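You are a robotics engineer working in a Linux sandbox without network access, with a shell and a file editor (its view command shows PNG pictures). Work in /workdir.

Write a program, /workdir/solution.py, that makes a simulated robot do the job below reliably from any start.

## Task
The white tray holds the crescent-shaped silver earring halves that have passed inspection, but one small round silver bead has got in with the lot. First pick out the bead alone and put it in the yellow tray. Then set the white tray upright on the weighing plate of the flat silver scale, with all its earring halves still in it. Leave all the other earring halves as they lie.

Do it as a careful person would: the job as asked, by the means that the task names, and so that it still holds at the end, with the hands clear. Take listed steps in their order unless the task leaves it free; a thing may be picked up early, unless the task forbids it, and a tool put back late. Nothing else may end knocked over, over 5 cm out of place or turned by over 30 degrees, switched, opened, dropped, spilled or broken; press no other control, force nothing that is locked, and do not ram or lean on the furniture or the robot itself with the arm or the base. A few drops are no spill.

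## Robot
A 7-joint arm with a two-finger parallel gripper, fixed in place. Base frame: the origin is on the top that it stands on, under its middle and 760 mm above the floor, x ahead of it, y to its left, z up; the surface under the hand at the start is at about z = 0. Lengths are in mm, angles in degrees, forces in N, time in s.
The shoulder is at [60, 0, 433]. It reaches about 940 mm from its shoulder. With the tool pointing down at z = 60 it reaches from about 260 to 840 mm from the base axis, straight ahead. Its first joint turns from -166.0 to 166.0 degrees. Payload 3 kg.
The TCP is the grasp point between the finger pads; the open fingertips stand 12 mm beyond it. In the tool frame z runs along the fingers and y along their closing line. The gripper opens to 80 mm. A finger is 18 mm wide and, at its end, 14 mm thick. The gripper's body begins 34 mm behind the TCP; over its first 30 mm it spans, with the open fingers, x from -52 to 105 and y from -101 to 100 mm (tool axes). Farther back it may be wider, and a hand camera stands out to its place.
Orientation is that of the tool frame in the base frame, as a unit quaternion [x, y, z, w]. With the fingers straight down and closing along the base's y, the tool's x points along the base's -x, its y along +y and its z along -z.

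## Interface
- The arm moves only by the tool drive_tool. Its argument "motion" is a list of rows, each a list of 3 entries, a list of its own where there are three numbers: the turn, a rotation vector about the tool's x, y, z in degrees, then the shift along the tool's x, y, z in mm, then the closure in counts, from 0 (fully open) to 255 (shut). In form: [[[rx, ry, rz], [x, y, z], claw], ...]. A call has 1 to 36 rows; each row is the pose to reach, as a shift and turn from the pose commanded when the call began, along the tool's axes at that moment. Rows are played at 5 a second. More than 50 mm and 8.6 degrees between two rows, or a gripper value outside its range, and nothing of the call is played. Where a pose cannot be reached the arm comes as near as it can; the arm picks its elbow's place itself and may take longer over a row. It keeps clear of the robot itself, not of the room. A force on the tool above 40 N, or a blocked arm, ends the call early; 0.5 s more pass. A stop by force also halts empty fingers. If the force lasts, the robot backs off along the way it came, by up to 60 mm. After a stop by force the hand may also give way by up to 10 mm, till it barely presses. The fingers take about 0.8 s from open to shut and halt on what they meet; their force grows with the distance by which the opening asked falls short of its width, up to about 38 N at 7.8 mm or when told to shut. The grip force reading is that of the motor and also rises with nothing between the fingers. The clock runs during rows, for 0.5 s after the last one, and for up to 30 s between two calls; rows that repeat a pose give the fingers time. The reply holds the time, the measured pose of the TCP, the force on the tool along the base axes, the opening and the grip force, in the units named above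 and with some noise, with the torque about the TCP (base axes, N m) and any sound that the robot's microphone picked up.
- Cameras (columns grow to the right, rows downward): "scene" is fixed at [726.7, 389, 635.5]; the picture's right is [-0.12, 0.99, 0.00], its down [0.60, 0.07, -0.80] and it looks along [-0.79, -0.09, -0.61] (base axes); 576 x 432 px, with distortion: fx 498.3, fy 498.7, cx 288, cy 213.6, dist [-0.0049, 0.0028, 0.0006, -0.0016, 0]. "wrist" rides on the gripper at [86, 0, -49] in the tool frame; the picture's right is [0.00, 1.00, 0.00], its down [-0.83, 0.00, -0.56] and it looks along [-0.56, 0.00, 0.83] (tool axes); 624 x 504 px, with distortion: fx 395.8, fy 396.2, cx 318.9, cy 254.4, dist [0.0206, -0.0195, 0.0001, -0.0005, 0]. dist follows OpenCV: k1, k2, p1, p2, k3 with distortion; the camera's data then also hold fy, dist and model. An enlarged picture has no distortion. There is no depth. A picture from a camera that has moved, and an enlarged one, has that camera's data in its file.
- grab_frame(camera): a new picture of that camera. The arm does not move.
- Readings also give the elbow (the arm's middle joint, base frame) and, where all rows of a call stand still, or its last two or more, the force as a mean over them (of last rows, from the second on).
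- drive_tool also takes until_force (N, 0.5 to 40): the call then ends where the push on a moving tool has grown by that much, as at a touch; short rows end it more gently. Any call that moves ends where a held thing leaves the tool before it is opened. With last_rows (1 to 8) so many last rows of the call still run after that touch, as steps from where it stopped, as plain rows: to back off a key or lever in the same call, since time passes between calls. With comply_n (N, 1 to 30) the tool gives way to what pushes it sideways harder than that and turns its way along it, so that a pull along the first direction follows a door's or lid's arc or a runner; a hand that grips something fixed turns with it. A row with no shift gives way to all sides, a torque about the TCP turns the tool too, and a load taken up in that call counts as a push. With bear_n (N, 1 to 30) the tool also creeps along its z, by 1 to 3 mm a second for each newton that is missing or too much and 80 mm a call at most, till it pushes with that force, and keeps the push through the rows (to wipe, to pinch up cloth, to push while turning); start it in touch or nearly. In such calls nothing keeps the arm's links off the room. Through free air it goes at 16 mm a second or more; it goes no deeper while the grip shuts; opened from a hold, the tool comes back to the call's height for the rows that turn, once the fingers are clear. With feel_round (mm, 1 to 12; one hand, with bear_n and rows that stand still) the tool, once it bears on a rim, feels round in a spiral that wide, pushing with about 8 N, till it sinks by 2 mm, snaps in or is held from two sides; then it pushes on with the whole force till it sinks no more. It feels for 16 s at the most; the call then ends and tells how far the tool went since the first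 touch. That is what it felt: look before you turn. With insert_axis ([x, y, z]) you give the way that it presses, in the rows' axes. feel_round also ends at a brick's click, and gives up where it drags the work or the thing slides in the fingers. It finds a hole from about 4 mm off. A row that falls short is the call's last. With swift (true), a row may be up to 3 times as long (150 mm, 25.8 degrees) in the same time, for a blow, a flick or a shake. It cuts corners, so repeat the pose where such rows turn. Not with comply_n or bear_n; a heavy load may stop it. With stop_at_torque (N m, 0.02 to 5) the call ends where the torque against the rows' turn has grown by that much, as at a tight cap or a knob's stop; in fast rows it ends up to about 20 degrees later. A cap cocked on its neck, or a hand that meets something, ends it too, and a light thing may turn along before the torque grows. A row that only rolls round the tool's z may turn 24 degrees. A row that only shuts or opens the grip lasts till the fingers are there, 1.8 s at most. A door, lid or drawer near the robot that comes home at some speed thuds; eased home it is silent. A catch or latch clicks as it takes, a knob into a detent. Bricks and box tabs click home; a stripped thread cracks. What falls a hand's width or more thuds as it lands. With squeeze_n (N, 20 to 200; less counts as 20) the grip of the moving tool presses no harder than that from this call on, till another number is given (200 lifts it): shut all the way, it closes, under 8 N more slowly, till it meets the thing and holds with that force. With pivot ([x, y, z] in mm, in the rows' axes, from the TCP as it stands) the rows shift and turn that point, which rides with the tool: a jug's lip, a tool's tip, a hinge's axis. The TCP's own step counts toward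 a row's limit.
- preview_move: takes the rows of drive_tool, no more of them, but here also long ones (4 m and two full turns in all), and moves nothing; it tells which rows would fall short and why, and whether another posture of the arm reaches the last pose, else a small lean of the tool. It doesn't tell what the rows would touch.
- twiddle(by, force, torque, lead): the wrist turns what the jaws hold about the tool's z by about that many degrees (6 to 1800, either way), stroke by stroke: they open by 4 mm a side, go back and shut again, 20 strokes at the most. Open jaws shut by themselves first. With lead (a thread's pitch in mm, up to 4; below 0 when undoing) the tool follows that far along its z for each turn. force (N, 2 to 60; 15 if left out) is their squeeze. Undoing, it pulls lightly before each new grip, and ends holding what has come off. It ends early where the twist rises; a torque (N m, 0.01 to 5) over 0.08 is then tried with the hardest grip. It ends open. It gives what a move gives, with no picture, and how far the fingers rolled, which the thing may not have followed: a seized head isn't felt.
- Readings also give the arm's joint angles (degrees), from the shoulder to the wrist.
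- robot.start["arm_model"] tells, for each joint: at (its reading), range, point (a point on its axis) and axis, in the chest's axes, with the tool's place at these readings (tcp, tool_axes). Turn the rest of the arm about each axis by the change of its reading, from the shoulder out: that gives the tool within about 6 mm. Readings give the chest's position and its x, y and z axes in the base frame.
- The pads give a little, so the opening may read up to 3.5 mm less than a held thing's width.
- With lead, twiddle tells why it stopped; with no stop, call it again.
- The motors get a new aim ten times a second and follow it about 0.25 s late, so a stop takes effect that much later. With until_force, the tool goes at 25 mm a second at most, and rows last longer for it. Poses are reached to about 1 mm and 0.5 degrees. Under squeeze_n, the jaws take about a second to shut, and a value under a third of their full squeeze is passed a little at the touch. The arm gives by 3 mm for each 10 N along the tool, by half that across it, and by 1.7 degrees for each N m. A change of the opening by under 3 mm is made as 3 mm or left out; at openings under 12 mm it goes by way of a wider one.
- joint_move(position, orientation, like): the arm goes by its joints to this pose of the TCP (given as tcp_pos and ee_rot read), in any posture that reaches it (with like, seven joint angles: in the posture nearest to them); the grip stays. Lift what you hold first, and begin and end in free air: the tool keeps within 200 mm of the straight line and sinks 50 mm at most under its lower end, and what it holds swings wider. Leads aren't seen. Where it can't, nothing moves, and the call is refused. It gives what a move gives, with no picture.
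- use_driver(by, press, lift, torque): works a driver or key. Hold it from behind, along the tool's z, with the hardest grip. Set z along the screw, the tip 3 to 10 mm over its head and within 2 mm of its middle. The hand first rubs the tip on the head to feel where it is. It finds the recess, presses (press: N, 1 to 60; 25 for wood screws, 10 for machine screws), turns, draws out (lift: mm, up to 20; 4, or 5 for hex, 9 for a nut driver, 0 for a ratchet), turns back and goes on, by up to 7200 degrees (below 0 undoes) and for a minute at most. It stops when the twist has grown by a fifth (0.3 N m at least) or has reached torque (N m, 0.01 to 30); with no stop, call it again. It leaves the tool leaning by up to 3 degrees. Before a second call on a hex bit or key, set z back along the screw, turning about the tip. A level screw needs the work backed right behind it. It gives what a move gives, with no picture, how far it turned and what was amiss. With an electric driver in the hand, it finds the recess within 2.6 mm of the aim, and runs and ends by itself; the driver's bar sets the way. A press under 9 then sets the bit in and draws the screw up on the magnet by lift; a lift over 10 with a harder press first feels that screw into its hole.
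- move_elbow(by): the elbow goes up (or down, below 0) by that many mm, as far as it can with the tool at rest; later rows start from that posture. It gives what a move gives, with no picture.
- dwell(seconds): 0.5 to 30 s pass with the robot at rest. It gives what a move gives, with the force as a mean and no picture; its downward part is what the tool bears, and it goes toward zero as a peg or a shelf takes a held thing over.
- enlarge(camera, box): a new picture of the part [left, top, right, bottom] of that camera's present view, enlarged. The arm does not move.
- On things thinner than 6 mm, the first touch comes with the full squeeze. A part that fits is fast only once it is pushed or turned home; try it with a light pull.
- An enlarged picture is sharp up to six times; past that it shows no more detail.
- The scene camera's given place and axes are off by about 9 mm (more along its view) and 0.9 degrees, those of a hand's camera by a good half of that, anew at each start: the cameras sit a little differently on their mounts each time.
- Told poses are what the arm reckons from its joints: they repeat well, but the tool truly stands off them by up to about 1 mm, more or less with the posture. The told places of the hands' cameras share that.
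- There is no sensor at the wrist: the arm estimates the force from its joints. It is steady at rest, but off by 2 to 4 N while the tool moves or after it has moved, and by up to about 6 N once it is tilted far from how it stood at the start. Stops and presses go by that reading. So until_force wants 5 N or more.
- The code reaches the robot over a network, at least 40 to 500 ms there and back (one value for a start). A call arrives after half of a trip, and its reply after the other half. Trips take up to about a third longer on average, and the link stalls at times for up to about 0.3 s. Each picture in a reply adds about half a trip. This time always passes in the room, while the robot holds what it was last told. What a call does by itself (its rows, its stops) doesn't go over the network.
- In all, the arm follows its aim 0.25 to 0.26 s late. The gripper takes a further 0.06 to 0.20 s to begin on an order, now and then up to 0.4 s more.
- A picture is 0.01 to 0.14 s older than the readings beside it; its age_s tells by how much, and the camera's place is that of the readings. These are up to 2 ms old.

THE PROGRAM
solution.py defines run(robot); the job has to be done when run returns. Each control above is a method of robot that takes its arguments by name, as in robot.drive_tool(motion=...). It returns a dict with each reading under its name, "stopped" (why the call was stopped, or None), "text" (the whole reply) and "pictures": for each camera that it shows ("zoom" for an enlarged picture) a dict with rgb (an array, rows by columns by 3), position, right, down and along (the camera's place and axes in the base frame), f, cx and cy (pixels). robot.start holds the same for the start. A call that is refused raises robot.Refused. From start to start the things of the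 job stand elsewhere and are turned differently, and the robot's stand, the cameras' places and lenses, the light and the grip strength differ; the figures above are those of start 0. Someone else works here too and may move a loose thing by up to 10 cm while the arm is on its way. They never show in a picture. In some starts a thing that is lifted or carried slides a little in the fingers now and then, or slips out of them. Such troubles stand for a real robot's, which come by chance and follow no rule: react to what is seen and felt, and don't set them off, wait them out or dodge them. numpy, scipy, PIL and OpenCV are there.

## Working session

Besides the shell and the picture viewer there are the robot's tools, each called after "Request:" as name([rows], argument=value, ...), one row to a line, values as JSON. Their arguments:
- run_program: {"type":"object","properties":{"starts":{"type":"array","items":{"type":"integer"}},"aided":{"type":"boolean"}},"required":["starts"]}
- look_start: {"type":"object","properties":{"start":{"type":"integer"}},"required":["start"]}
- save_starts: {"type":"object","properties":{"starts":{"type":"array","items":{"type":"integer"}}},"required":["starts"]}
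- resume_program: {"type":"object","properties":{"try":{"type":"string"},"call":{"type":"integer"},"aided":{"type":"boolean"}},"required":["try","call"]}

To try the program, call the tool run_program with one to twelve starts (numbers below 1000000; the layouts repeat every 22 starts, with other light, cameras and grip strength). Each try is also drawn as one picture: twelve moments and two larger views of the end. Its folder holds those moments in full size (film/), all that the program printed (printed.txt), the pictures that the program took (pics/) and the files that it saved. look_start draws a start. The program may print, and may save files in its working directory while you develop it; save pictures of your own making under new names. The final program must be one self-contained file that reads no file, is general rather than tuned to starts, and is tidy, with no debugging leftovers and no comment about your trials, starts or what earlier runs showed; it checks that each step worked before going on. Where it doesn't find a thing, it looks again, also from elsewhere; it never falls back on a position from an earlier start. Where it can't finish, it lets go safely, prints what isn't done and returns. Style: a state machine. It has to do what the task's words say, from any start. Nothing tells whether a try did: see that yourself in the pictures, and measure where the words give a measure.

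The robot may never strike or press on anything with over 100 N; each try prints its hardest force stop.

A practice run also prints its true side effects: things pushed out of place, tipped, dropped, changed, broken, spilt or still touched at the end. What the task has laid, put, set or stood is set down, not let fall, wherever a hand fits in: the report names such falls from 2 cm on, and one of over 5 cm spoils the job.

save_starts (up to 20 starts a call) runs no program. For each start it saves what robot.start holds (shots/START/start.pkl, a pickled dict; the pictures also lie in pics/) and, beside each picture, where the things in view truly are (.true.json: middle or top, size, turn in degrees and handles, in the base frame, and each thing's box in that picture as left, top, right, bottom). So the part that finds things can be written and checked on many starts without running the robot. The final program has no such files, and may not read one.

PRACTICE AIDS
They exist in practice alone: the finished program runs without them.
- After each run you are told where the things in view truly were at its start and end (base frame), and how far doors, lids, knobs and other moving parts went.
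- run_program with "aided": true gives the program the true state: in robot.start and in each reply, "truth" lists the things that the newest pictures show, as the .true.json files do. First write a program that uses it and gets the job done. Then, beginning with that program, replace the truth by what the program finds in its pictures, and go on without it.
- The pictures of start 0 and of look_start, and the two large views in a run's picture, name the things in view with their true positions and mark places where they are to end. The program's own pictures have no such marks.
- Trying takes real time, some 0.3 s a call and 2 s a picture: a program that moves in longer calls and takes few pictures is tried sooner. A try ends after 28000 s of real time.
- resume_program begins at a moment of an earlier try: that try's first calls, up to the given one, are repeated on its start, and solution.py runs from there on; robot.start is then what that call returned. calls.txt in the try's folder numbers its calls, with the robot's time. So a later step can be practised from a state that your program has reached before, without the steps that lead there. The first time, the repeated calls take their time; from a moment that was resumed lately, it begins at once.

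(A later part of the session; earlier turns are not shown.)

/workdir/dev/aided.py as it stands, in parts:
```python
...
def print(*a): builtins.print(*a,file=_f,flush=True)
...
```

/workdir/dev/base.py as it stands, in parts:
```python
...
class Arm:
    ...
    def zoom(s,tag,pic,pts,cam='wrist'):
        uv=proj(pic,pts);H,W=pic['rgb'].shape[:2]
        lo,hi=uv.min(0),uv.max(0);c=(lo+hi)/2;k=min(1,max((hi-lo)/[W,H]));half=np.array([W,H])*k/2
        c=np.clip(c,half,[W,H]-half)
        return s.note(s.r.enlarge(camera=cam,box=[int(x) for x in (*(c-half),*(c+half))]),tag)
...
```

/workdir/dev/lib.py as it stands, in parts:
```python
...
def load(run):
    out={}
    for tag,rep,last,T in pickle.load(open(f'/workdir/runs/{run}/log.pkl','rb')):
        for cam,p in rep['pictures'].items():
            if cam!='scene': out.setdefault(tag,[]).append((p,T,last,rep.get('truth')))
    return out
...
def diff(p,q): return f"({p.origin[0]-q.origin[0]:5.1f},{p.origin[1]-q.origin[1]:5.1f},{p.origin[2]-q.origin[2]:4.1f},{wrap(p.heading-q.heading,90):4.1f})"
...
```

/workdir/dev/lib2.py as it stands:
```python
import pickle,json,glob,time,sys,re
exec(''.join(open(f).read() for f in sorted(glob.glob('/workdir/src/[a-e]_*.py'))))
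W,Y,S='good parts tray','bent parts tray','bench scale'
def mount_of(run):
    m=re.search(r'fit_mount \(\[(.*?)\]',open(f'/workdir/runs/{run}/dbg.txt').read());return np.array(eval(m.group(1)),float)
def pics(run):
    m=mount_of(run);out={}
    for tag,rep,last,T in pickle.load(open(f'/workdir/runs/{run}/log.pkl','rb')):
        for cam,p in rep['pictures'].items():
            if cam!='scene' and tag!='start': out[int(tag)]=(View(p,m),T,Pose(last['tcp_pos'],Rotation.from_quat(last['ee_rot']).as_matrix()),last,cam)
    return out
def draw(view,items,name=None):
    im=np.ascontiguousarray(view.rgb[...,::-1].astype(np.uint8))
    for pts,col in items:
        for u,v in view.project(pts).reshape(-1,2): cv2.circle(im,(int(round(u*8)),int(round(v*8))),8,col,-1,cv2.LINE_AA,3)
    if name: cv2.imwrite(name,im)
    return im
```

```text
truly, at the end (base frame, mm): silver bead middle [273.0, -313.0, 9.0], turned -64.0 degrees; bent parts tray middle [273.0, -314.0, 10.0], turned 143.0 degrees; good parts tray middle [97.0, -376.0, 28.0], turned -43.0 degrees; bench scale pan top [97.0, -376.0, 18.0], turned -43.0 degrees; bench scale tare button middle [67.0, -489.0, 19.0], slid to -0.0 (shut 0.0, open 2.0); set-aside earring half middle [60.0, -360.0, 23.0], turned -46.0 degrees; bench scale middle [85.0, -389.0, 9.0], turned -43.0 degrees; steel weighing dish middle [145.0, -534.0, 15.0], turned -45.0 degrees; set-aside earring half middle [75.0, -341.0, 23.0], turned 24.0 degrees; set-aside earring half middle [138.0, -380.0, 23.0], turned 174.0 degrees; set-aside earring half middle [98.0, -335.0, 23.0], turned 102.0 degrees; tweezers leaf middle [-23.0, -333.0, 4.0], turned to -0.0 degrees (shut 0.0, open 6.0); steel tweezers middle [-20.0, -323.0, 4.0], turned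 33.0 degrees; rose drawer middle [317.0, -663.0, 178.0], slid to 0.0 (shut 0.0, open 105.0); rings drawer middle [317.0, -663.0, 126.0], slid to 0.0 (shut 0.0, open 105.0); rejected broken earring half middle [-116.0, -258.0, 1.0], turned 155.0 degrees
truly, parts that move: bent drawer slides from 0 (shut) to 105 (open) mm: 0 at the start, 0 to 0 on the way, 0 at the end; rose drawer slides from 0 (shut) to 105 (open) mm: 0 at the start, 0 to 0 on the way, 0 at the end; recast drawer slides from 0 (shut) to 105 (open) mm: 0 at the start, 0 to 0 on the way, 0 at the end; beads drawer slides from 0 (shut) to 105 (open) mm: 0 at the start, 0 to 0 on the way, 0 at the end; rings drawer slides from 0 (shut) to 105 (open) mm: 0 at the start, 0 to 0 on the way, 0 at the end; bench scale tare button slides from 0 (shut) to 2 (open) mm: -0 at the start, -0 to -0 on the way, -0 at the end; samples drawer slides from 0 (shut) to 105 (open) mm: 0 at the start, 0 to 0 on the way, 0 at the end; tweezers leaf turns from 0 (shut) to 6 (open) degrees: -0 at the start, -0 to -0 on the way, -0 at the end
Done.

start 244: the program ran to its end; ended at 75 s after 54 calls; force stops 0; side effects: none; picture: runs/052_start244/film.png
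truly, at the start (base frame, mm): silver bead middle [304.0, 216.0, 9.0], turned 45.0 degrees; bent parts tray middle [411.0, 310.0, 10.0], turned -130.0 degrees; good parts tray middle [304.0, 212.0, 10.0], turned 48.0 degrees; bench scale pan top [482.0, 132.0, 18.0], turned 47.0 degrees; rejected broken earring half middle [364.0, -81.0, 1.0], turned -115.0 degrees; steel tweezers middle [430.0, 15.0, 4.0], turned 123.0 degrees; tweezers leaf middle [439.0, 12.0, 4.0], turned to -0.0 degrees (shut 0.0, open 6.0); bench scale middle [495.0, 120.0, 9.0], turned 47.0 degrees; bench scale tare button middle [595.0, 102.0, 19.0], slid to -0.0 (shut 0.0, open 2.0); steel weighing dish middle [640.0, 180.0, 15.0], turned 45.0 degrees
truly, at the end (base frame, mm): silver bead middle [411.0, 310.0, 9.0], turned 44.0 degrees; bent parts tray middle [411.0, 310.0, 10.0], turned -130.0 degrees; good parts tray middle [482.0, 132.0, 28.0], turned 47.0 degrees; bench scale pan top [482.0, 132.0, 18.0], turned 47.0 degrees; bench scale tare button middle [595.0, 102.0, 19.0], slid to -0.0 (shut 0.0, open 2.0); steel weighing dish middle [640.0, 180.0, 15.0], turned 45.0 degrees; set-aside earring half middle [466.0, 95.0, 23.0], turned 44.0 degrees; bench scale middle [495.0, 120.0, 9.0], turned 47.0 degrees; set-aside earring half middle [487.0, 173.0, 23.0], turned -96.0 degrees; set-aside earring half middle [447.0, 110.0, 23.0], turned 114.0 degrees; set-aside earring half middle [442.0, 134.0, 23.0], turned -166.0 degrees; tweezers leaf middle [439.0, 12.0, 4.0], turned to -0.0 degrees (shut 0.0, open 6.0); steel tweezers middle [430.0, 15.0, 4.0], turned 123.0 degrees; parts shovel middle [572.0, 318.0, 7.0], turned -23.0 degrees; seconds drawer middle [769.0, 351.0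, 74.0], slid to 0.0 (shut 0.0, open 105.0); beads drawer middle [702.0, 419.0, 126.0], slid to 0.0 (shut 0.0, open 105.0)
truly, parts that move: tweezers leaf turns from 0 (shut) to 6 (open) degrees: -0 at the start, -0 to -0 on the way, -0 at the end; bench scale tare button slides from 0 (shut) to 2 (open) mm: -0 at the start, -0 to -0 on the way, -0 at the end; copper drawer slides from 0 (shut) to 105 (open) mm: 0 at the start, 0 to 0 on the way, 0 at the end; seconds drawer slides from 0 (shut) to 105 (open) mm: 0 at the start, 0 to 0 on the way, 0 at the end; black drawer slides from 0 (shut) to 105 (open) mm: 0 at the start, 0 to 0 on the way, 0 at the end; returns drawer slides from 0 (shut) to 105 (open) mm: 0 at the start, 0 to 0 on the way, 0 at the end; beads drawer slides from 0 (shut) to 105 (open) mm: 0 at the start, 0 to 0 on the way, 0 at the end
Done.
```

```bash
cd /workdir; cat > /tmp/t5.py <<'EOF'
exec(open('/workdir/dev/lib2.py').read())
from PIL import Image
# slide of the held tray: shift of its far rim between the picture at the grip and the next one
for d in sorted(glob.glob('/workdir/runs/05[12]_start*')):
    W=[(f,json.load(open(f[:-3]+'json'))) for f in sorted(glob.glob(d+'/pics/*_wrist.png'))]
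    out=[]
    for (f,a),(g,b) in zip(W,W[1:]):
        if a['position'][2]<72:
            A_,B_=(cv2.GaussianBlur(np.log(np.float32(Image.open(x).convert('L'))+10),(0,0),1.2) for x in (f,g))
            side=slice(360,440) if A_[300:370,360:440].mean()>A_[300:370,200:280].mean() else slice(200,280)
            pa,pb=(np.diff(x[:,side].mean(1)) for x in (A_,B_))
            r=170+pa[170:330].argmin()
            s=max(range(-4,30),key=lambda k:np.dot(pa[r-14:r+6],pb[r-14-k:r+6-k]))
            out.append((s,round(b['position'][2]-a['position'][2],1)))
    z=len(glob.glob(d+'/pics/*zoom.png'))
    print(d[-3:],out,'zooms',z,'grips',open(d+'/calls.txt').read().count('preview'))
EOF
python3 /tmp/t5.py; md5sum solution.py runs/052_start244/solution.py; cat runs/05[12]_start*/printed.txt | sort | uniq -c; grep -n "#" solution.py | grep -v "# ----"
```

```text
225 [(2, 22.4)] zooms 8 grips 2
226 [(0, 22.4)] zooms 8 grips 2
227 [(1, 22.5)] zooms 8 grips 2
228 [(0, 21.9)] zooms 8 grips 2
229 [(0, 22.5)] zooms 8 grips 2
230 [(0, 22.1)] zooms 8 grips 2
231 [(1, 22.6)] zooms 8 grips 2
232 [(0, 22.8)] zooms 8 grips 2
233 [(0, 22.5)] zooms 8 grips 2
264 [(8, 21.4)] zooms 8 grips 2
265 [(11, 22.2)] zooms 8 grips 2
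290 [(22, 22.1), (0, 22.5)] zooms 10 grips 3
234 [(0, 22.7)] zooms 8 grips 2
235 [(0, 22.4)] zooms 8 grips 2
236 [(0, 22.4)] zooms 8 grips 2
237 [(0, 22.7)] zooms 8 grips 2
238 [(0, 22.3)] zooms 8 grips 2
239 [(1, 22.8)] zooms 8 grips 2
240 [(15, 22.4)] zooms 9 grips 3
241 [(1, 22.3)] zooms 8 grips 2
244 [(0, 22.4)] zooms 8 grips 2
286 [(0, 21.6)] zooms 8 grips 2
287 [(0, 22.2)] zooms 8 grips 2
312 [(0, 21.9)] zooms 8 grips 2
9caef44d382256ac5c54f89f3616a720  solution.py
9caef44d382256ac5c54f89f3616a720  runs/052_start244/solution.py
     24 Done.
22:# The things: outlines are (length, width, corner radius).
32:# The robot: its hand, its reach, and the raised plate that it stands on.
41:# How the job is done: heights are those of the TCP.
825:        except Exception as reason:  # Whatever stops the job, the hand has to let go.
839:    # Looking.
1001:    # Holding.
1064:    # States.
```

View /workdir/runs/052_start240/film.png

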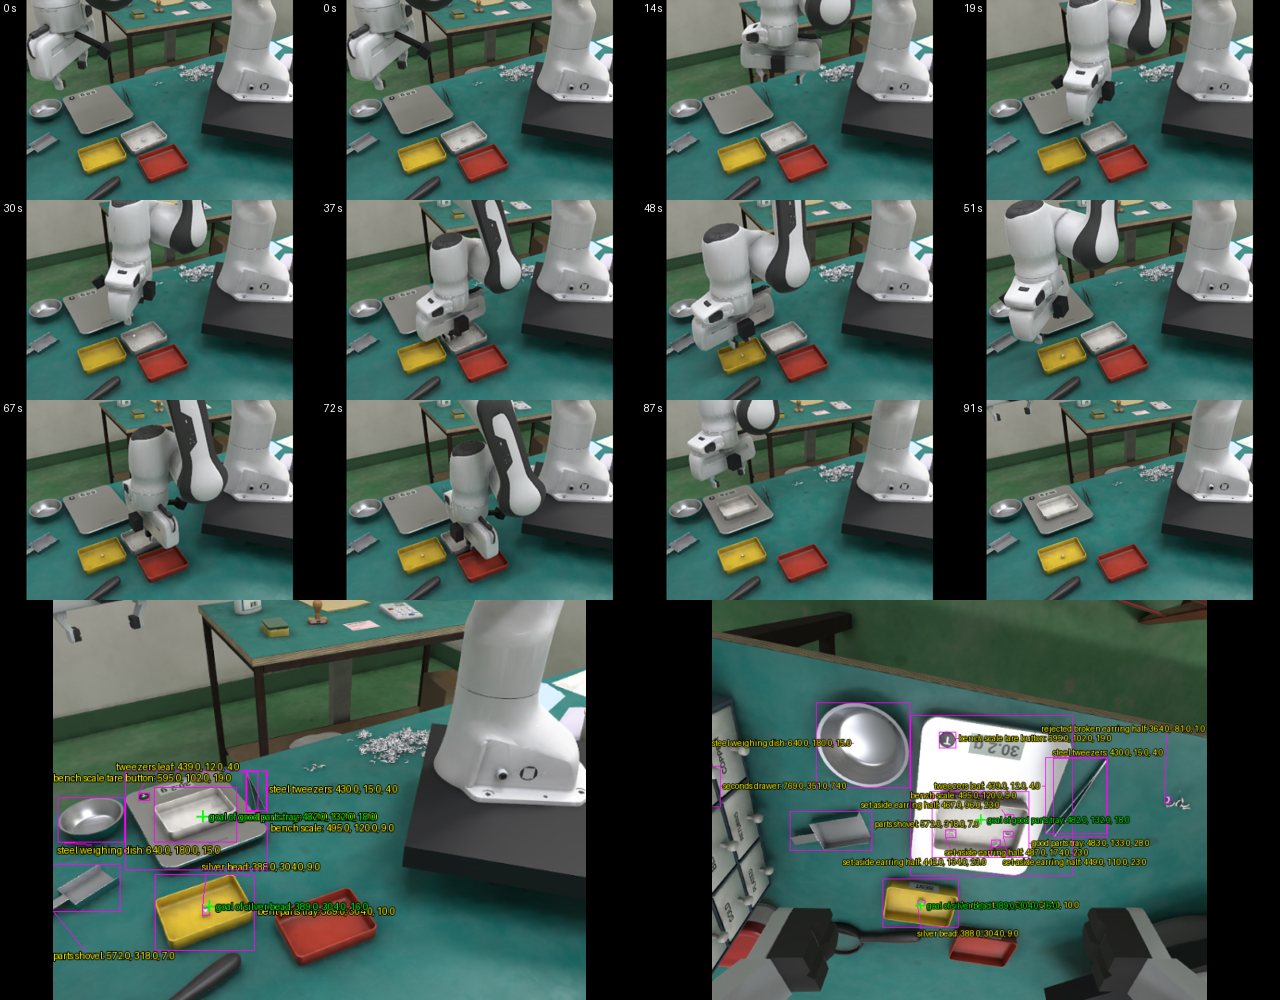

